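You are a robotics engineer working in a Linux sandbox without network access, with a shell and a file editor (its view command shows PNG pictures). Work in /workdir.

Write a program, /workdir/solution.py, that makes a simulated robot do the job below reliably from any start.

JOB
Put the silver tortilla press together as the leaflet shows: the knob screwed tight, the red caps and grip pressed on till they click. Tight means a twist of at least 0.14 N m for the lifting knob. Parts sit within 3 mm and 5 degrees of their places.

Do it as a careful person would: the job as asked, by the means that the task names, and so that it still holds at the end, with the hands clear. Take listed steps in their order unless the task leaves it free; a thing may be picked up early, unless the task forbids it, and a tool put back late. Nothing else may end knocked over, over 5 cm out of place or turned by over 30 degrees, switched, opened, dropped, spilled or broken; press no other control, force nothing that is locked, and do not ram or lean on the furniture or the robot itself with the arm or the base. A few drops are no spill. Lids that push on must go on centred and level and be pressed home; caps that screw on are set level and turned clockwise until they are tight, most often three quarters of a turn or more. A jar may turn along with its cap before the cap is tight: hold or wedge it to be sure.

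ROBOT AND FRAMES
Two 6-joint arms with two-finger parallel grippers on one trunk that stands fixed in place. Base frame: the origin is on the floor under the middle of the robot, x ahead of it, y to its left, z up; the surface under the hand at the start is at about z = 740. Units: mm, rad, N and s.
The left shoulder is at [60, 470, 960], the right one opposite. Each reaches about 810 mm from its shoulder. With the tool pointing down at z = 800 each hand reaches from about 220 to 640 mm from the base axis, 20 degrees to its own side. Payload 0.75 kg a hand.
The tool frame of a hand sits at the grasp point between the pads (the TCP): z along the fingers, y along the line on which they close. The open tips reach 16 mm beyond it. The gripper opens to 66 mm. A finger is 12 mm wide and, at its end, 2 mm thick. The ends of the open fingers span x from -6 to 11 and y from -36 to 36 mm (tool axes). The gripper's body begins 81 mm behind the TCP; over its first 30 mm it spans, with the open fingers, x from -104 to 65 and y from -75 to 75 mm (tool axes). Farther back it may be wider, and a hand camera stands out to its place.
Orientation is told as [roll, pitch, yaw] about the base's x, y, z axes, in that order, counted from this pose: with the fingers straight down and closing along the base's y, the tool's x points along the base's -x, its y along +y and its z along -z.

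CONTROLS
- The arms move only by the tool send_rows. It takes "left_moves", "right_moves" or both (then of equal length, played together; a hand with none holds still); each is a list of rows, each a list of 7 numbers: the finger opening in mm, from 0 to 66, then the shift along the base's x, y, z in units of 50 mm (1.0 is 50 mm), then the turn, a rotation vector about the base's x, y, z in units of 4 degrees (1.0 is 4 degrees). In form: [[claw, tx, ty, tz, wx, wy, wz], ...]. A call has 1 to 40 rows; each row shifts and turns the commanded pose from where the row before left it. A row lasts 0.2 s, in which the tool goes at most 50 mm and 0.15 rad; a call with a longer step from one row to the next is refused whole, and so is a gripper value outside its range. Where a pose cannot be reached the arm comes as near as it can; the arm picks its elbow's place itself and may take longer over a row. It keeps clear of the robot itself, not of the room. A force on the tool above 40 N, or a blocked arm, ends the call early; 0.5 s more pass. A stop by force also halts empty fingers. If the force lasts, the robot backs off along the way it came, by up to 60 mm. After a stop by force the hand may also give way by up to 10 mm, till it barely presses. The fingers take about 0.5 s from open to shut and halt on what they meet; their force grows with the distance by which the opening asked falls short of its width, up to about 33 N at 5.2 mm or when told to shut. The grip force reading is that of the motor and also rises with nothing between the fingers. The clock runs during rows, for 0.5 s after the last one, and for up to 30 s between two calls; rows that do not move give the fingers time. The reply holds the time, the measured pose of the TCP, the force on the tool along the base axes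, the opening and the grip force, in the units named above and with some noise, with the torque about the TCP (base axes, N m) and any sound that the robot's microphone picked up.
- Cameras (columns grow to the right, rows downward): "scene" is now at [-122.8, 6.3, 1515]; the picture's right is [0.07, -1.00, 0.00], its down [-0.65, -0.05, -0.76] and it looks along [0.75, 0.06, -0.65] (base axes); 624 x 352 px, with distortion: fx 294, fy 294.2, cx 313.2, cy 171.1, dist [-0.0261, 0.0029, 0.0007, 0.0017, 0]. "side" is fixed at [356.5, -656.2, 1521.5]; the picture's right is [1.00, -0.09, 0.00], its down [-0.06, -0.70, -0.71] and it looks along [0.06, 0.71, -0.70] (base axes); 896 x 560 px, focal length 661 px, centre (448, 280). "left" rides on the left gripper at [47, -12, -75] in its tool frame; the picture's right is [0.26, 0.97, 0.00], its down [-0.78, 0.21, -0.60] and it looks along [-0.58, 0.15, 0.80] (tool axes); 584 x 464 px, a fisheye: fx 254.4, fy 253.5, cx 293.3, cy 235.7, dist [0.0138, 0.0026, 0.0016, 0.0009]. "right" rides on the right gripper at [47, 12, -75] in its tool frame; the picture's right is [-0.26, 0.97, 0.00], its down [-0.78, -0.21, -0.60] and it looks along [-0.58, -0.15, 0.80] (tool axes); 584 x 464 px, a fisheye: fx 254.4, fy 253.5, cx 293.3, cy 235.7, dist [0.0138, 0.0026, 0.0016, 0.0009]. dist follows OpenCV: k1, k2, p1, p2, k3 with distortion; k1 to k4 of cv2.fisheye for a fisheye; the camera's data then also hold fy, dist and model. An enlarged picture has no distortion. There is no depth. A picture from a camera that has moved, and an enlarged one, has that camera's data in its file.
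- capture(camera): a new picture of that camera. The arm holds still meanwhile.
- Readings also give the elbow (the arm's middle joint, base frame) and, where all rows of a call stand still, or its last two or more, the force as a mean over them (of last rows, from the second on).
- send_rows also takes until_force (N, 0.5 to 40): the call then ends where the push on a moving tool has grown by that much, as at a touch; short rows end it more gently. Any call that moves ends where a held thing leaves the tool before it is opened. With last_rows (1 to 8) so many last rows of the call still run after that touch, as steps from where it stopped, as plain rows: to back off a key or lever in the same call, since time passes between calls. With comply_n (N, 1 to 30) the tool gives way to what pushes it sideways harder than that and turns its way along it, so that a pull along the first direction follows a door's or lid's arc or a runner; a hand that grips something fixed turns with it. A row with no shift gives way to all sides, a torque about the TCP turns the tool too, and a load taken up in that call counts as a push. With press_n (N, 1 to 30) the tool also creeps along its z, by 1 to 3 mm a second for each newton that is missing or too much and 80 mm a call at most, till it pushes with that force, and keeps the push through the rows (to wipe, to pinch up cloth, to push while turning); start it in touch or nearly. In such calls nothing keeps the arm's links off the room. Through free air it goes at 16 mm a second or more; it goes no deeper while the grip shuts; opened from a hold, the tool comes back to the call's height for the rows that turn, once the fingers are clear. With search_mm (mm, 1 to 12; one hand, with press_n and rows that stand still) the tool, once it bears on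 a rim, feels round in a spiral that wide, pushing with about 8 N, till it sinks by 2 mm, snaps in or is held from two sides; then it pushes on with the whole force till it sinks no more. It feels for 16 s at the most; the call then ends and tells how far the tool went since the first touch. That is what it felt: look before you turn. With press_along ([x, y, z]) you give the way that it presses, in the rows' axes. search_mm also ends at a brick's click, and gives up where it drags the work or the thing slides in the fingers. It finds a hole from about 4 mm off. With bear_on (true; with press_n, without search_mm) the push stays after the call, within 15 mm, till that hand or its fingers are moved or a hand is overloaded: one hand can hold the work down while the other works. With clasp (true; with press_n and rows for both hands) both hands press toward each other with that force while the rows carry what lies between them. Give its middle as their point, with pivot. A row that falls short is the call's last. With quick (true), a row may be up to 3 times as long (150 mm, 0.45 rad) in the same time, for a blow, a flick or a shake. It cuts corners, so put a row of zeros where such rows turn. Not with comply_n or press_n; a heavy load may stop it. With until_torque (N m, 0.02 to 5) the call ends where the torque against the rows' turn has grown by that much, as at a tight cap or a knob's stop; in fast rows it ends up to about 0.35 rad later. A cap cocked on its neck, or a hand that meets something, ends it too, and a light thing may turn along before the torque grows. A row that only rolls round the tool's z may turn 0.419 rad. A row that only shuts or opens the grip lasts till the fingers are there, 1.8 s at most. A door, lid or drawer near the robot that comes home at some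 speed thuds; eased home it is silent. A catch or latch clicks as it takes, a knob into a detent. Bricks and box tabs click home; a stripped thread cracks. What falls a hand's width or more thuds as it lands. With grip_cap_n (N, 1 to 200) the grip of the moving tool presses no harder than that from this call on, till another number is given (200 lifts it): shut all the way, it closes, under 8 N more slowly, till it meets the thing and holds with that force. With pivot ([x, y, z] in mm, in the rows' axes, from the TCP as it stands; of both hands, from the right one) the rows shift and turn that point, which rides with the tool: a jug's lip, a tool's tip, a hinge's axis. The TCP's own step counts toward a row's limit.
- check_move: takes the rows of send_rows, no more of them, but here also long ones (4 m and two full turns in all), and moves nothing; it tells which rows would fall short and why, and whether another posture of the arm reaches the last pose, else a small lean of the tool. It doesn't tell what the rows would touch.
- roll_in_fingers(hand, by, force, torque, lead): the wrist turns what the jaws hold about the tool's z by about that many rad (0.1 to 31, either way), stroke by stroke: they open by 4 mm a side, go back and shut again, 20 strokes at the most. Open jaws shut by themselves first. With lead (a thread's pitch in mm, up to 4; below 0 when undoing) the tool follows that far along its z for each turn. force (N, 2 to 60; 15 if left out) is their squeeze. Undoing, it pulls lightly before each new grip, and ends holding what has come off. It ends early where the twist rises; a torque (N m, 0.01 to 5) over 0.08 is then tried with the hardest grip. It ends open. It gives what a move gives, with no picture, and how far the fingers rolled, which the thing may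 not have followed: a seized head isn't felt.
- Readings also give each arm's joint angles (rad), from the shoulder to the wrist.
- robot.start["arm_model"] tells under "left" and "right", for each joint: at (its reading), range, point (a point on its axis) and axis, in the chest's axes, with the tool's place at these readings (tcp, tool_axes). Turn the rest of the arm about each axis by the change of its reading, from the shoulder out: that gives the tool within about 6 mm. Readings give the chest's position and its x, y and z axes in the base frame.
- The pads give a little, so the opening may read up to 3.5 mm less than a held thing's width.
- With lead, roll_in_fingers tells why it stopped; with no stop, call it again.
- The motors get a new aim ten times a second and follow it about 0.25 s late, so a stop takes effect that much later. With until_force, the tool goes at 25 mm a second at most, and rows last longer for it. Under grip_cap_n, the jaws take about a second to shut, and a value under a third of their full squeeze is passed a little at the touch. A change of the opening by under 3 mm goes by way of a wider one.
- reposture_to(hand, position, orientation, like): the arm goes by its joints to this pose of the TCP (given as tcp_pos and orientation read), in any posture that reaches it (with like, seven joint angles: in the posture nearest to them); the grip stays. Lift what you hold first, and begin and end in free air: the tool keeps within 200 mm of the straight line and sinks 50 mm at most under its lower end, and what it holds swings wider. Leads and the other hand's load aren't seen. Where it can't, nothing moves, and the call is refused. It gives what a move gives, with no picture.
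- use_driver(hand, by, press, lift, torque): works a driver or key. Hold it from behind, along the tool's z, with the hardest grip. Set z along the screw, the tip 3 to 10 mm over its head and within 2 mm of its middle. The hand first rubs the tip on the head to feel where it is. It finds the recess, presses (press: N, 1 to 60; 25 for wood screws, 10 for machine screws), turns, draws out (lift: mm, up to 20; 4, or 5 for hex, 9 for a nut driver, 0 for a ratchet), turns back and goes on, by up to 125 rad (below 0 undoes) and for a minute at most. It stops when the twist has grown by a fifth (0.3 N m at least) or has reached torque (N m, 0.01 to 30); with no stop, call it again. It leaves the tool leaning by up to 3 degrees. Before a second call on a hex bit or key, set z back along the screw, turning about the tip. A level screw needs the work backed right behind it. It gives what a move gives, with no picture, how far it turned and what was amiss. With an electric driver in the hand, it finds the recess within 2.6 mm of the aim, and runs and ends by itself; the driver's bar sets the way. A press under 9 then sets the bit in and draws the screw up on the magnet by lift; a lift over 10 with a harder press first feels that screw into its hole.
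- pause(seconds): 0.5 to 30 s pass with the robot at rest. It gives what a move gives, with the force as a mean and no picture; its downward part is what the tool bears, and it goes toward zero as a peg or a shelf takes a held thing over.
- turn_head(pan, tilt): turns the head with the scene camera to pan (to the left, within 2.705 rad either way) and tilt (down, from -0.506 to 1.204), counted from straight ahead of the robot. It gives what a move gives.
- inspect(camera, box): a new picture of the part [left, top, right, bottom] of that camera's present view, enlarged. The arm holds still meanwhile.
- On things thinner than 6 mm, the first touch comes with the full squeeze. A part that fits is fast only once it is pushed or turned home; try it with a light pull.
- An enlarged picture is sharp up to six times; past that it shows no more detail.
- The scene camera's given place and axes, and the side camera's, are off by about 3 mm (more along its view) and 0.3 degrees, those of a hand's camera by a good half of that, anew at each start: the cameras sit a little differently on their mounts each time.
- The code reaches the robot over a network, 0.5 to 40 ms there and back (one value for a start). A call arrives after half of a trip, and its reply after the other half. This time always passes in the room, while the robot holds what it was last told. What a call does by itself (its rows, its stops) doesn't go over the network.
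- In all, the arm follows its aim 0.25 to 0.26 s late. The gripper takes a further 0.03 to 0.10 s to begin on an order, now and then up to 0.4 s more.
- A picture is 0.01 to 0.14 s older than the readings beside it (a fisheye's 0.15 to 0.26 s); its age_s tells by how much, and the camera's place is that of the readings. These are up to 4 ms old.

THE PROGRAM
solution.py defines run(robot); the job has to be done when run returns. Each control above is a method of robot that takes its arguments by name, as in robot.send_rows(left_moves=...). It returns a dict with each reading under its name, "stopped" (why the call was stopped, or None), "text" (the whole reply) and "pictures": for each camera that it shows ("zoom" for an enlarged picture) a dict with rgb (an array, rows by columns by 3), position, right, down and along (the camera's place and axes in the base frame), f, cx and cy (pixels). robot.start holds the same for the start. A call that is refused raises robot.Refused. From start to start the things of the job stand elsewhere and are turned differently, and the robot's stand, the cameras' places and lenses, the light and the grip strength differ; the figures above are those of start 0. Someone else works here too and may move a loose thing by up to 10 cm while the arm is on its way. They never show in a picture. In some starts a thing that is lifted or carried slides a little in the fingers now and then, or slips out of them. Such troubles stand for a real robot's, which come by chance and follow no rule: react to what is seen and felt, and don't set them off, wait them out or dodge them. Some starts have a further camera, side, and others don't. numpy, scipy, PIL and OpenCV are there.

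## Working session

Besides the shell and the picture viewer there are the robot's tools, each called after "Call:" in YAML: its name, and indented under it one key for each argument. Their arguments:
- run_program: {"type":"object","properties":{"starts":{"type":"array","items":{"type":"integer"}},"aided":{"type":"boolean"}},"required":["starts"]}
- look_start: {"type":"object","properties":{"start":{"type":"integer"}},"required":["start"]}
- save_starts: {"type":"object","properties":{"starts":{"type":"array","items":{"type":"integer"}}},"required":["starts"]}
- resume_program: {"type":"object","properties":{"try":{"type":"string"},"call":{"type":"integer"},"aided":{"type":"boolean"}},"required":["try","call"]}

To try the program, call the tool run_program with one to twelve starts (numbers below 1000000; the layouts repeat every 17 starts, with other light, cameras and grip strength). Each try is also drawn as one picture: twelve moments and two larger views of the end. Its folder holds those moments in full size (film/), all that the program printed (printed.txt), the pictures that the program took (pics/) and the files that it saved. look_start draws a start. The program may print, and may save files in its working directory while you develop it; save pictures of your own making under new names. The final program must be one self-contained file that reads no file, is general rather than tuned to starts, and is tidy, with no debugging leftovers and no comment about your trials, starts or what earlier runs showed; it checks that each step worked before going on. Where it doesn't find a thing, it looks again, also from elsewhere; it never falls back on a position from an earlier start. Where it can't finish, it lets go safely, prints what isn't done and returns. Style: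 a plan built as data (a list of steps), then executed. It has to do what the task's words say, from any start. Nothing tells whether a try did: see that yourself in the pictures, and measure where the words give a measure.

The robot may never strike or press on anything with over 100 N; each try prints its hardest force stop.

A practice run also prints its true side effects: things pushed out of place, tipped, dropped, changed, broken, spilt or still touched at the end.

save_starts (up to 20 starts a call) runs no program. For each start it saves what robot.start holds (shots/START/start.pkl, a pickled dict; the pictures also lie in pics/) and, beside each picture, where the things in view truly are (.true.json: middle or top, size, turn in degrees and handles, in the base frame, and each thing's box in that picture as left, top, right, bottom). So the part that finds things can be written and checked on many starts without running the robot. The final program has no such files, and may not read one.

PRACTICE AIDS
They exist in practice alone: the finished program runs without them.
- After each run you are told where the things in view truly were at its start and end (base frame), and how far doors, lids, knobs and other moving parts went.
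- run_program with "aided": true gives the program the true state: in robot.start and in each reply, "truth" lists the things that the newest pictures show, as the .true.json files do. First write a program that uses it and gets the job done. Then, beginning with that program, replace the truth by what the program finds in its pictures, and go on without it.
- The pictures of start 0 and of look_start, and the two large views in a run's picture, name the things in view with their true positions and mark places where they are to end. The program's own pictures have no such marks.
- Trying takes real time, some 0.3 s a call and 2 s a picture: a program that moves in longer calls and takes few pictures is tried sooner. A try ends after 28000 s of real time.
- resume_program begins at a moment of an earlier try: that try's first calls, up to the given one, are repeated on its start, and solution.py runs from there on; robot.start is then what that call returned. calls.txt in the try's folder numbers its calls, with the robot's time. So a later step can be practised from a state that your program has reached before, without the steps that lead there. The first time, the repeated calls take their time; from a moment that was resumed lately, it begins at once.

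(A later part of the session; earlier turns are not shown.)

```bash
cd /workdir; ls; ls src dev; wc -l src/*; nproc; ls runs | tail -12
```

```text
__pycache__
dev
old
pics
runs
shots
solution.py
src
start0
dev:
c.py
d2.py
fake.py
hook.py
hooks.py
l.sh
lay
ld.py
lg.py
lib.py
mk.sh
models.py
mont.py
s1.py
subs.py
t4.py
t5.py
t6.py
top.py

src:
k_arm.py
k_cam.py
k_find.py
k_fit.py
k_geom.py
k_hand.py
k_haul.py
k_job.py
k_kin.py
k_kinds.py
k_look.py
k_parts.py
k_plan.py
k_room.py
k_solid.py
k_steps.py
   139 src/k_arm.py
    92 src/k_cam.py
   185 src/k_find.py
   195 src/k_fit.py
    75 src/k_geom.py
   161 src/k_hand.py
   137 src/k_haul.py
   269 src/k_job.py
    61 src/k_kin.py
    69 src/k_kinds.py
    82 src/k_look.py
    87 src/k_parts.py
   258 src/k_plan.py
   148 src/k_room.py
   156 src/k_solid.py
   362 src/k_steps.py
  2476 total
2
039_start12
039_start13
039_start14
039_start15
039_start16
039_start9
040_start0
040_start3
040_start7
041_start0
041_start3
041_start7
```

```bash
cd /workdir; cat src/k_geom.py src/k_arm.py src/k_hand.py
```

```text
from contextlib import suppress
from functools import cache

import cv2
import numpy as np
from scipy.spatial import ConvexHull
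from scipy.spatial.distance import cdist
from scipy.spatial.transform import Rotation

X, Y, Z = np.eye(3)
DOWN = np.diag([-1.0, 1.0, -1.0])


def vec(*a):
    return np.array(a, float)


def unit(v):
    v = np.asarray(v, float)
    return v / (np.linalg.norm(v, axis=-1, keepdims=True) + 1e-12)


def norm(v):
    return float(np.linalg.norm(v))


def rot(w):
    x, y, z = w
    a = (x * x + y * y + z * z) ** 0.5
    if a < 1e-12:
        return np.eye(3)
    k = np.array([[0, -z, y], [z, 0, -x], [-y, x, 0]]) / a
    return np.eye(3) + np.sin(a) * k + (1 - np.cos(a)) * k @ k


def rotvec(R):
    return Rotation.from_matrix(R).as_rotvec()


def pose(R=None, p=(0, 0, 0)):
    T = np.eye(4)
    if R is not None:
        T[:3, :3] = R
    T[:3, 3] = p
    return T


def inv(T):
    return pose(T[:3, :3].T, -T[:3, :3].T @ T[:3, 3])


def apply(T, p):
    return np.asarray(p, float) @ T[:3, :3].T + T[:3, 3]


def shifted(T, d):
    return pose(T[:3, :3], T[:3, 3] + d)


def back(T, distance):
    return shifted(T, -distance * T[:3, 2])


def between(A, B, share):
    return pose(rot(share * rotvec(B[:3, :3] @ A[:3, :3].T)) @ A[:3, :3], A[:3, 3] + share * (B[:3, 3] - A[:3, 3]))


def tool_frame(z, y):
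    z = unit(z)
    y = unit(y - (y @ z) * z)
    return np.column_stack([np.cross(y, z), y, z])


def wrap(a):
    return (a + np.pi) % (2 * np.pi) - np.pi
STIFFNESS = vec(150, 140, 200, 45, 100, 11) * 1e3
BAND = vec(2.5, 18.5, 5.5, 1.5, 2, 1) * 1e-3


class Arm:
    """One arm: keeps the commanded pose, and leads each joint by its friction and by what the tool is to
    exert: a force (N) and a torque about the vertical (wring, N mm)."""

    def __init__(self, robot, side, reply):
        self.robot, self.side, self.chain = robot, side, Chain(side)
        self.claw, self.trim, self.clicked = 66.0, np.zeros(6), False
        self.exert, self.wring = np.zeros(3), 0.0
        self.read(reply)
        self.resync()

    def rest(self, q=None):
        """Takes note that the robot aims at the posture, or else at where the arm is, as it does after a stop."""
        self.aim, self.lead, self.heading = (self.q if q is None else q) + self.trim, -self.trim, np.zeros(6)

    def read(self, reply):
        s = self.side
        self.reply = reply
        self.T = pose(Rotation.from_euler('xyz', reply[s + '_orientation']).as_matrix() @ DOWN, reply[s + '_tcp_pos'])
        self.q = np.delete(reply[s + '_joint angles'], 2)
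        self.twist = -float(self.T[:3, 2] @ reply[s + '_wrist_torque'])
        self.width = reply[s + '_gripper_width']
        self.clicked |= any(sound in str(reply.get('heard')) for sound in ('snap', 'click'))

    def rows(self, aims):
        """The rows that take the command through the aims."""
        rows, T = [], self.chain.forward(self.aim + self.lead)
        for q in aims:
            self.aim, self.lead = q, np.r_[self.exert, self.wring * Z] @ self.chain.jacobian(q) / STIFFNESS
            N = self.chain.forward(q + self.lead)
            d, w = N[:3, 3] - T[:3, 3], rotvec(N[:3, :3] @ T[:3, :3].T)
            rolls = norm(d) < 0.01 and norm(np.cross(w, N[:3, 2])) < 1e-5
            n = int(max(1, np.ceil(norm(d) / 49), np.ceil(norm(w) / (0.41 if rolls else 0.147))))
            rows += [[float(self.claw), *(d / n / 50).tolist(), *(np.degrees(w) / n / 4).tolist()]] * n
            T = N
        return rows

    def send(self, rows, **options):
        self.read(self.robot.send_rows(**{self.side + '_moves': rows}, **options))
        return self.reply

    def follow(self, path, still=0, touching=False, **options):
        """Plays a path of postures, one a row; tells whether it ran to its end."""
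        turned_at, heading, aims = self.q.copy(), self.heading.copy(), []
        q, aim = self.q, self.aim
        for p in path:
            moves = np.abs(p - q) > 0.9e-3
            turned_at = np.where(moves & (np.sign(p - q) != heading), q, turned_at)
            heading = np.where(moves, np.sign(p - q), heading)
            aim = np.where(moves, p + BAND * heading + self.trim, aim)
            q = np.where(moves, p, q)
            aims.append(aim)
        if not self.play(aims + aims[-1:] * still, **options):
            return False
        if not touching:
            moved = (self.q - turned_at) * heading > 2.2e-3
            lag = aim - self.trim - self.q
            self.trim = np.clip(self.trim + lag - np.where(moved, BAND * heading, np.clip(lag, -BAND, BAND)), -0.06, 0.06)
            heading = np.where(moved | (heading == self.heading), heading, 0)
        self.heading = heading
        return True

    def play(self, aims, **options):
        rows = self.rows(aims)
        for i in range(0, len(rows), 40):
            reply = self.send(rows[i:i + 40], **options)
            if reply['stopped'] or 'out of reach' in reply['text']:
                self.rest() if reply['stopped'] else self.resync()
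                return False
        return True

    def resync(self):
        """Sets the commanded pose to the measured one."""
        s, now, q = self.side, self.reply, self.chain.near(self.T, self.q)
        with suppress(self.robot.Refused):
            self.read(self.robot.reposture_to(hand=s, position=now[s + '_tcp_pos'], orientation=now[s + '_orientation'],
                                              like=now[s + '_joint angles']))
        self.rest(q)

    def line(self, T, step=30.0, turn=0.12, start=None):
        """Postures along the straight way to a pose, or None where the arm cannot follow it."""
        q = self.q if start is None else start
        A = self.chain.forward(q)
        d, w = T[:3, 3] - A[:3, 3], rotvec(T[:3, :3] @ A[:3, :3].T)
        n, path = int(max(1, np.ceil(norm(d) / step), np.ceil(norm(w) / turn))), []
        for k in range(1, n + 1):
            q = self.chain.near(between(A, T, k / n), q)
            if q is None:
                return None
            path.append(q)
        return path

    def sweep(self, postures, step=42.0, turn=0.135):
        """Postures along the way by the joints through the given ones, eased at both ends."""
        knots = [self.q] + list(postures)
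        fine = np.vstack([self.q] + [np.linspace(a, b, 13)[1:] for a, b in zip(knots, knots[1:])])
        poses = [self.chain.forward(q) for q in fine]
        cost = [max(norm(b[:3, 3] - a[:3, 3]) / step, norm(rotvec(b[:3, :3] @ a[:3, :3].T)) / turn,
                    np.abs(p - q).max() / 0.25, 1e-6) for a, b, p, q in zip(poses, poses[1:], fine, fine[1:])]
        s = np.r_[0, np.cumsum(cost)]
        speed = np.r_[0.45, np.ones(max(0, int(np.ceil(s[-1] - 0.9)))), 0.45]
        at = np.cumsum(speed) / speed.sum() * s[-1]
        return list(np.column_stack([np.interp(at, s, fine[:, j]) for j in range(6)]))

    def settle(self, q, within=1.0, point=(0, 0, 0), tries=4):
        """Corrects the posture till a point of the tool is read within so many mm of its place.

        Small errors are made up without the shoulder, which has the most friction."""
        for _ in range(tries):
            J = self.chain.jacobian(q)
            J = np.vstack([J[:3] + np.cross(J[3:].T, self.T[:3, :3] @ point).T, 45 * J[3:]])
            e = J @ (q - self.q)
            if norm(e) < 1.2 * within:
                break
            step = q - self.q
            if abs(step[1]) < 0.008:
                J[:, 1] = 0
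                step = np.linalg.solve(J.T @ J + 150 * np.eye(6), J.T @ e)
            self.follow([self.q + 0.85 * step], still=1)

    def roll(self, angle, step, **options):
        """Turns the last joint alone, clockwise as seen along the tool, to the angle."""
        goal = np.r_[self.aim[:5], self.chain.sign * angle]
        return self.play(np.linspace(self.aim, goal, int(norm(goal - self.aim) / step) + 2)[1:], **options)

    def relax(self):
        """Stops pushing on whatever is touched."""
        self.exert, self.wring = np.zeros(3), 0.0
        self.play([self.q + self.trim] * 2)
        self.heading = np.zeros(6)

    def grip(self, claw, **options):
        self.claw = claw
        if self.send([[float(claw), 0, 0, 0, 0, 0, 0]], **options)['stopped']:
            self.rest()
class Trouble(Exception):
    """A step did not go as planned."""


class Hand(Arm):
    """An arm in the room: where its fingers truly are, what they hold, and how to move without touching things."""

    def __init__(self, robot, side, reply, room):
        self.wrist = Frame(np.eye(4))
        self.tool = Frame(np.eye(4), parent=self.wrist)
        self.fingers = [Frame(np.eye(4), parent=self.tool, solid=finger_solid(k)) for k in (1, -1)]
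        self.palm = Frame(np.eye(4), parent=self.tool, solid=palm_solid())
        self.forearm = Frame(np.eye(4), solid=Solid(50.0).rod((0, 0, 0), Z, (-30, FOREARM + 30), 42).done())
        super().__init__(robot, side, reply)
        self.room, self.other, self.doubt = room, None, vec(4.0, 0.05)
        self.held = self.grasp = self.way_out = None
        self.mount = self.shot()[1].T
        self.home = self.posture(pose(rot(Z * 0.9 * self.chain.sign) @ DOWN, (270, -450 * self.chain.sign, 1040)))

    def read(self, reply):
        super().read(reply)
        self.wrist.T = self.T
        elbow, _, axes, _ = self.chain.links(self.q)
        self.forearm.T = pose(axes, elbow)
        for finger, k in zip(self.fingers, (1, -1)):
            finger.T = pose(None, k * self.width / 2 * Y)

    @property
    def now(self):
        return self.tool.world

    def posture(self, T, spare=0.0):
        """The posture for a true pose of the tool, the wrist well bent; None if there is none with that much to spare."""
        T = T @ inv(self.tool.T)
        if self.chain.stretch(T) < 603 - 10 * spare:
            return next((q for q in self.chain.solve(T, 0.04 + 0.08 * spare) if q[4] > 0.2 + 0.1 * spare), None)

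    def spheres(self, q, opening=None, load=None):
        """The arm, the hand and its load (points in the tool's frame) as spheres in the room."""
        elbow, wrist, _, T = self.chain.links(q)
        finger = FINGER + (0, (self.width if opening is None else opening) / 2, 0, 0)
        local = [finger, finger * (1, -1, 1, 1), PALM, [(*self.mount[:3, 3], 15)]]
        local = np.vstack(local + ([] if load is None else [load]))
        local[:, :3] = apply(T @ self.tool.T, local[:, :3])
        return np.vstack([local, as_spheres(np.linspace(wrist, elbow, 7), 40)])

    def load(self):
        """What is held, as small spheres in the tool's frame."""
        if self.held is not None:
            return as_spheres(self.held.points(self.held.T), 1.0)

    def route(self, goal):
        """Postures by which the arm gets to the goal clear of everything, or None."""
        obstacles, other, load = self.room.obstacles(self.tool, self.other.tool), self.other.body(), self.load()

        def gap(q):
            s = self.spheres(q, max(self.width, self.claw), load)
            return min(gap_to(s, obstacles), gap_between(s, other) - 15)

        def span(a, b):
            return norm((b - a) * (600, 600, 450, 160, 220, 110))

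        def free(a, b):
            s, whole = 0.0, span(a, b) + 1e-6
            while s < whole:
                q = a + (b - a) * s / whole
                spare = gap(q) - min([margin] + [g + margin / 230 * span(q, end) for end, g in ends])
                if spare < 0:
                    return False
                s += max(12.0, spare)
            return True

        def raised(q):
            T = self.chain.forward(q)
            found = [self.chain.near(shifted(T, d), q, 0.05) for d in (55 * Z, 110 * Z, -70 * T[:3, 2])]
            return [p for p in found if p is not None] + [q + up for up in lifts]

        lifts = [vec(0, -0.16, 0, 0, 0.16, 0), vec(0, -0.32, 0.05, 0, 0.27, 0), vec(0, -0.55, 0.35, 0, 0.2, 0)]
        ways = [[]] + [[p] for q in (self.q, goal, (self.q + goal) / 2) for p in raised(q)]
        ways += [[a, *via, b] for a in raised(self.q) for b in raised(goal) for via in ([], [(a + b) / 2 + lifts[1]], [self.home])]
        ways.sort(key=lambda way: sum(map(span, [self.q] + way, way + [goal])))
        noise = np.random.default_rng(0).normal(size=(120, 2, 6)) * (0.3, 0.2, 0.3, 0.4, 0.3, 0.5) + lifts[1]
        detours = [[raised(self.q)[0], self.q + a, goal + b, raised(goal)[0]] for a, b in noise]
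        for margin, tried in ((28, ways), (16, ways + detours), (7, ways + detours)):
            ends = [(q, min(gap(q), margin) - 4) for q in (self.q, goal)]
            for way in tried:
                way = [np.clip(q, LIMITS[:, 0] + (0.05, 0.05, 0.05, 0.05, 2.0, 0.05), LIMITS[:, 1] - 0.05) for q in way]
                if all(map(free, [self.q] + way, way + [goal])):
                    return way + [goal]

    def shapes(self):
        return self.fingers + [self.palm, self.forearm]

    def body(self):
        return self.spheres(self.q, load=self.load())

    def forget(self):
        """How far the fingers lie from where they are read changes with the posture, all but their roll."""
        self.tool.T = pose(rot(rotvec(self.tool.T[:3, :3]) * (0.3, 0.3, 0.9)), 0.3 * self.tool.T[:3, 3])
        self.doubt = np.maximum(self.doubt, (4.0, 0.03))

    def carry_out(self, path, **options):
        if not self.follow(path, **options):
            raise Trouble(f'the {self.side} hand fell short ({self.reply["stopped"] or "out of reach"})')

    def travel(self, q, within):
        way = None if q is None else self.route(q)
        if way is None:
            raise Trouble(f'the {self.side} hand ' + ('cannot reach so far' if q is None else 'finds no free way'))
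        self.carry_out(self.sweep(way))
        self.settle(q, within)

    def go(self, T, within=4.0):
        """Travels to a pose by a free way."""
        self.forget()
        self.travel(self.posture(T), within)

    def go_home(self):
        if norm(self.q - self.home) > 0.15:
            self.forget()
            self.travel(self.home, 25.0)

    def straight(self, poses, step, start=None):
        """Postures along straight ways through true poses of the tool, or None."""
        path = []
        for T in poses:
            more = self.line(T @ inv(self.tool.T), step, 0.008 * step + 0.02, path[-1] if path else start)
            if more is None:
                return None
            path += more
        return path

    def slide(self, *poses, step=15.0, within=None, point=(0, 0, 0), touching=False):
        path = self.straight(poses, step)
        if path is None:
            raise Trouble(f'the {self.side} hand cannot follow a straight way')
        self.carry_out(path, still=1 if within else 0, touching=touching)
        if within:
            self.settle(path[-1], within, point)

    def pinch(self, grasp, **options):
        """Shuts the fingers and checks that they meet the part."""
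        self.grasp = grasp
        self.grip(0, **options)
        if not self.feels():
            raise Trouble(f'the {self.side} fingers shut to {self.width:.0f} mm, not {grasp.width:.0f}')

    def feels(self):
        return -5.0 < self.width - self.grasp.width < 3.5

    def let_go(self, distance=45.0):
        """Opens the fingers and draws them off what they pinched."""
        self.relax()
        self.grip(min(66, self.grasp.width + 14))
        self.held = self.grasp = self.way_out = None
        self.slide(back(self.now, distance))

    def shot(self):
        """A picture of the hand's camera, with its frame."""
        view = View(self.robot.capture(camera=self.side)['pictures'][self.side])
        return view, Frame(inv(self.T) @ view.T, parent=self.tool)
```

```bash
cd /workdir; cat src/k_steps.py
```

```text
PECKS = [(0, 0), (0, 0), (1.7, 0), (-1.7, 0), (0, 1.7), (0, -1.7), (2.2, 2.2), (-2.2, -2.2), (2.2, -2.2), (-2.2, 2.2)]
SOFT_GRIP, FIRM_GRIP, FULL_GRIP, TIGHT = 15, 23, 200, 0.24


def misfit(part):
    """How far a seated part's middle is from its place (mm) and how far it is turned (degrees)."""
    off = inv(part.seat.T) @ part.T
    turned = np.arccos(min(off[2, 2], 1.0)) if part.kind.round else norm(rotvec(off[:3, :3]))
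    return norm(apply(off, part.solid.centre) - part.solid.centre), np.degrees(turned)


class Fitting:
    """A held part on its way into its seat. Places are those of its tip, in the seat's axes."""

    def __init__(self, job, seat, hold):
        self.job, self.seat, self.hold, self.hand = job, seat, hold, hold.hand
        self.part, self.on, self.eyes = hold.hand.held, job.seated(seat.on), [hold.hand]

    @property
    def frame(self):
        return self.on.world @ self.seat.T @ pose(None, self.seat.tip)

    def tool(self, place, roll=0.0):
        tip = pose(None, self.seat.tip)
        return self.frame @ pose(rot(Y * np.radians(-roll)), place) @ inv(tip) @ self.hold.turn @ inv(self.part.T)

    def error(self, point=None):
        """Where the tip, or another point of the part, is from where it belongs."""
        point = self.seat.tip if point is None else point
        return apply(inv(self.on.world @ self.seat.T) @ self.part.world @ inv(self.hold.turn), point) - point

    def look(self, span=NEAR):
        look(self.eyes, [self.part, self.job.base], span)

    def steer(self, place, roll=0.0, within=0.8):
        self.hand.slide(self.tool(place, roll), step=6.0, within=within, point=apply(self.part.T, self.seat.tip))
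        self.note()

    def push(self, place, roll=0.0):
        self.hand.slide(self.tool(place, roll), step=2.5, touching=True)
        self.note()

    def note(self):
        self.hand.way_out = (self.seat.mouth + 15 - self.error()[2]) * self.frame[:3, 2]

    def come_in(self):
        """Brings the part before its seat, and the other hand to back the work or to watch it."""
        seat, other, helper, base = self.seat, self.hand.other, self.hold.helper, self.job.base
        self.hand.go(self.tool(seat.hover * Z))
        if helper is not None:
            take(other, self.on, helper)
        else:
            sweep = [as_spheres(self.part.points(self.tool(d * Z) @ self.part.T), 1.0) for d in (0, seat.hover)]
            busy, nearest = (self.hold.spheres, 170) if seat is LOWER_SEAT else (np.vstack([self.hold.spheres] + sweep), 85)
            side = base.world[:3, :3] @ seat.view + 0.6 * unit((other.chain.shoulder - base.middle) * Y)
            T = None if seat is KNOB_SEAT else lookout(other, apply(base.world, seat.spot), side, busy, nearest)
            if T is None:
                return self.look(LOST)
            other.go(T, 10.0)
        self.eyes.append(other)
        self.look(LOST)

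    def enter_fork(self):
        """A knuckle fits its fork too closely to drop in: it goes in rolled, feels for one ear and is set straight."""
        roll = 7.0 if self.part.kind is LEVER else 5.0
        first = min((1, -1), key=lambda k: self.hand.chain.stretch(self.tool(30 * Z, k * roll)))
        for k, aside in ((first, 0), (first, 2), (-first, 0)):
            self.steer(((4 + aside) * k, 0, 35), k * roll, 1.5)
            self.look()
            self.steer(((4 + aside) * k, 0, 29), k * roll)
            for x, z, share in ((4 + aside, 20.5, 1), (-6, 16.5, 1), (-4, 12, 0.7)):
                self.push((x * k, 0, z), k * roll * share)
            self.look()
            if self.error()[2] < 19.5:
                return self.push(6 * Z)
            self.push(35 * Z)
        raise Trouble(f'the {self.part.name} does not go between the ears')

    def set_down(self, height):
        """Floats the part just over its seat, corrects, and lowers it."""
        for _ in range(3):
            self.look()
            self.hand.slide(self.tool(height * Z), step=5.0, within=0.7, point=PINCH)
            self.push(-4 * Z)
            self.look()
            if max(norm(self.error(p) * (1, 1, 0.5)) for p in (self.seat.tip, self.part.solid.centre)) < 1.7:
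                break
            self.push(height * Z)
        self.push(-4 * Z)

    def insert(self, depth):
        """Slides the part in along its axis to within that depth of home; where it sticks, it is tried a little aside."""
        self.steer((self.seat.mouth + 6) * Z, within=1.2)
        self.look()
        for aside in PECKS:
            self.steer((*aside, min(self.error()[2] + 4, self.seat.mouth + 3)), within=0.7)
            goal = self.error()[2]
            while self.error()[2] - goal < 5.5 and goal > depth - 7:
                goal = max(self.error()[2] - 10, depth - 7)
                self.push((*aside, goal))
            self.look()
            if self.error()[2] < depth:
                return
        raise Trouble(f'the {self.part.name} does not slide home')

    def squeeze(self, force):
        """The two hands push the part and the work together, or pull them apart."""
        hands, axis = (self.hand, self.hand.other), self.frame[:3, 2]
        hands[0].exert, hands[1].exert = -force * axis, force * axis
        rows = [hand.rows([hand.aim] * 2) for hand in hands]
        rows = [r + r[-1:] * (max(map(len, rows)) - len(r)) for r in rows]
        reply = self.job.robot.send_rows(**{hand.side + '_moves': r for hand, r in zip(hands, rows)})
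        for hand in hands:
            hand.read(reply)
            if reply['stopped']:
                hand.rest()
        return not reply['stopped']

    def click(self):
        """Presses harder and harder till the part clicks; without a click, a light pull has to show that it is fast."""
        for force in range(3, 31, 3):
            if self.hand.clicked or not self.squeeze(force):
                break
        if not self.hand.clicked:
            self.squeeze(-7)
        self.squeeze(0)
        self.look()
        if self.error()[2] > (3.5 if self.hand.clicked else 2.0):
            raise Trouble(f'the {self.part.name} does not click')

    def leave(self):
        """Lets the part go in its seat and looks at it."""
        self.part.attach(self.on, inv(self.on.world) @ self.part.world @ inv(self.hold.turn))
        self.part.seat = self.seat
        for hand in self.eyes:
            if hand.grasp is not None:
                hand.let_go()
        look(self.eyes, [self.job.base], FAR)


def bring(job, seat):
    fitting = Fitting(job, seat, job.fetch(seat))
    fitting.hand.clicked = False
    fitting.come_in()
    return fitting


def haul_base(job, haul, drift):
    """Draws the base along; drift: that of the room when the haul was planned."""
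    base, hand, room = job.base, haul.hold.hand, job.room
    hand.other.go_home()
    take(hand, base, haul.hold)
    own(hand, base, haul.hold)
    base.seat, lift = BASE_SEAT, (5.5 if haul.raised else 2.0) * Z
    poses = [shifted(T, room.drift - drift) for T in haul.poses]
    hand.exert = lift
    if haul.raised:
        hand.slide(haul.stance(poses[0]) @ haul.hold.T, step=4.0, within=3.0)
    for i in range(2, len(poses), 4):
        hand.exert, hand.wring = lift + 0.8 * vec(haul.force[i].real, haul.force[i].imag, 0), 0.8 * haul.wring[i]
        hand.slide(*[haul.stance(T) @ haul.hold.T for T in poses[i - 1:i + 3]], touching=True)
    hand.exert, hand.wring = 0 * Z, 0.0
    hand.slide(room.standing(poses[-1]) @ haul.hold.T, step=4.0, touching=True)
    base.attach(None, room.standing(base.world))
    hand.let_go()


def lifters_of(job, *without):
    """The hands that can get at the upper plate once the small parts and the given ones are out of the way."""
    bare = job.obstacles(*job.small([]), *without)
    return {hand for hand, _ in picks_of(job.hands, job.upper, bare) or slides_of(job.hands, job.upper, bare)}


def bring_near(job, seat):
    """Clears the front of the bench and draws the base there, where both hands reach all round it."""
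    base, upper, hands = job.base, job.upper, job.hands
    for _ in range(7):
        lifters, fixtures, job.station = lifters_of(job), job.fixtures(), None
        if lifters and station_cost(hands, base.T, fixtures, lifters, 0.8) < 20:
            job.station = base.T
            job.clear(job.zone())
            job.park(upper, job.zone(), ready=True)
            job.station = None
            return
        best, hauls, stays = np.inf, [], [] if lifters else [(inv(upper.T), upper.solid)]
        for cost, T in stations(hands, base, fixtures, stays, lifters or lifters_of(job, base) or hands):
            found = plan_hauls(hands, base, T, fixtures + stays)
            if found and cost + sum(haul.cost for haul in found) < best:
                best, hauls, job.station = cost + sum(haul.cost for haul in found), found, T
        if not hauls:
            break
        drift, zone = job.room.drift, job.zone()
        for haul in hauls:
            zone += [shadow(base.points(a), base.points(b)) for a, b in zip(haul.poses[::4], haul.poses[4::4])]
            zone += [shadow(haul.spheres[haul.spheres[:, 2] - haul.spheres[:, 3] < 800])]
        for part in job.small([]):
            job.park(part, zone)
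        for part in [upper] * bool(lifters) + [p for p in job.loose() if p.kind is PIN]:
            job.park(part, zone, ready=True)
        job.clear(zone, but=upper)
        haul_base(job, hauls[0], drift)
        job.survey()
    raise Trouble('the base cannot be brought to where both hands reach it')


def lay(job, seat):
    """Lays a plate or the lever in its place."""
    if job.seated(seat) is None:
        fitting = bring(job, seat)
        if seat is LOWER_SEAT:
            fitting.steer(12 * Z, within=1.5)
        else:
            fitting.enter_fork()
        fitting.set_down(7.0 if seat is LOWER_SEAT else 3.5)
        fitting.leave()
    centre(job, seat, 2.5)


def centre(job, seat, within=1.5):
    """Shifts a seated plate or lever within its play till it lies in the middle of its place."""
    part = job.seated(seat)
    for _ in range(3):
        shift, turned = misfit(part)
        if shift < within and turned < 3:
            return
        grasps = part.kind.hauls if part.kind is LEVER else part.kind.grasps
        hold = cheapest(all_holds(job.hands, grasps, part.kind, part.world, 8 * Z, job.obstacles(),
                                  play=15.0, roll=0.3, reach=LAY_REACH + 15, spare=0.4).values())
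        if hold is None:
            break
        hand = hold.hand
        hand.other.go_home()
        take(hand, part, hold)
        own(hand, part, hold)
        part.seat, hand.exert = seat, part.kind.weight * Z
        fitting = Fitting(job, seat, hold)
        fitting.set_down(7.0 if seat is LOWER_SEAT else 2.0)
        fitting.leave()
    if misfit(part)[0] > 2.7 or misfit(part)[1] > 4:
        raise Trouble(f'the {part.name} does not lie true')


def slip_in(job, seat):
    """Slides a pin through its hinge, or the knob onto its stud."""
    if job.seated(seat) is None:
        fitting = bring(job, seat)
        fitting.insert(2.5 if seat.kind is PIN else 8.0)
        fitting.leave()


def press_on(job, seat):
    """Presses a cap or the grip on till it clicks, while the other hand holds the pin or the lever against it."""
    if job.seated(seat) is None:
        fitting = bring(job, seat)
        fitting.insert(8.0 if seat.kind is CAP else 20.0)
        fitting.click()
        fitting.leave()


def twist_home(hand):
    """Turns on in small steps with a firm grip; tells whether the twist rose to the tight one."""
    hand.grip(0, grip_cap_n=FIRM_GRIP)
    twists = [0.0]
    for _ in range(30):
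        angle = hand.chain.sign * hand.aim[5] + 0.02
        if angle > 3.0:
            break
        hand.roll(angle, 0.02)
        twists.append(hand.twist)
        if np.mean(twists[-2:]) > TIGHT:
            return True
    return False


def screw_tight(job, seat):
    """Turns the knob stroke by stroke, the wrist's axis on the knob's, till it is tight."""
    knob = job.seated(seat)
    hold = cheapest(job.goals(seat).values())
    if hold is None:
        raise Trouble('no hand reaches the knob')
    hand = hold.hand
    hand.other.go_home()
    hand.claw = 46.0
    hand.go(back(knob.world @ hold.T, 18))
    seen = []
    for angle in (0.54, -2.6):
        hand.roll(angle, 0.3)
        look([hand], [job.base], FAR)
        seen.append(hand.T @ inv(hand.now) @ knob.world)
    axis, hand.tool.T = unit(seen[0][:3, 2] + seen[1][:3, 2]), np.eye(4)
    point = np.mean([apply(T @ hold.T, PINCH[2] * Z) for T in seen], 0)
    R = tool_frame(-axis, hand.T[:3, 1])
    try:
        for stroke in range(16):
            depth = 2 + min(0.8 * stroke, max(knob.T[2, 3] - STUD[2], 0))
            hand.slide(pose(R, point + (PINCH[2] - depth) * axis), step=5.0, within=0.8, point=PINCH)
            hand.relax()
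            hand.pinch(hold.grasp, grip_cap_n=SOFT_GRIP)
            hand.exert = -3 * axis
            if not hand.roll(2.5, 0.14, until_torque=0.12) and twist_home(hand):
                break
            hand.exert = 0 * axis
            hand.grip(44)
            hand.roll(-2.6, 0.3)
        else:
            raise Trouble('the knob does not get tight')
    finally:
        hand.relax()
        hand.grip(44, grip_cap_n=FULL_GRIP)
    hand.let_go()
    look([hand], [job.base], FAR)
    if misfit(knob)[0] > 3.0:
        raise Trouble('the knob has not gone down on its stud')


def check(job, seat):
    """Looks the finished press over."""
    job.glance(job.base)
    for seat in (UPPER_SEAT, LEVER_SEAT):
        centre(job, seat)


PLAN = [
    ('set the base where both hands reach it', bring_near, BASE_SEAT),
    ('lay the lower plate on the base', lay, LOWER_SEAT),
    ('lay the upper plate between the low ears', lay, UPPER_SEAT),
    ('push a pin through the hinge', slip_in, HINGE_PIN),
    ('press a cap on the hinge pin', press_on, HINGE_CAP),
    ('set the knob on its stud', slip_in, KNOB_SEAT),
    ('screw the knob tight', screw_tight, KNOB_SEAT),
    ('centre the upper plate', centre, UPPER_SEAT),
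    ('lay the lever between the tall ears', lay, LEVER_SEAT),
    ('push a pin through the lever', slip_in, PIVOT_PIN),
    ('press a cap on the lever pin', press_on, PIVOT_CAP),
    ('press the grip on the lever', press_on, GRIP_SEAT),
    ('look the press over', check, BASE_SEAT),
]


def carry_through(job, step, seat, fresh):
    """Does a step, after trouble again from a new survey; gives the last trouble if it cannot be done."""
    for attempt in range(7):
        try:
            if attempt or fresh:
                job.survey()
            return step(job, seat)
        except (Trouble, job.robot.Refused) as trouble:
            reason = str(trouble)
            job.recover()
    return reason


def run(robot):
    job = Job(robot)
    for i, (name, step, seat) in enumerate(PLAN):
        reason = carry_through(job, step, seat, fresh=i == 0)
        if reason is not None:
            print(f'Could not {name}: {reason}.')
            print('Not done: ' + '; '.join(name for name, _, _ in PLAN[i:]) + '.')
            return
    job.recover()
    print('The tortilla press is put together.')
```

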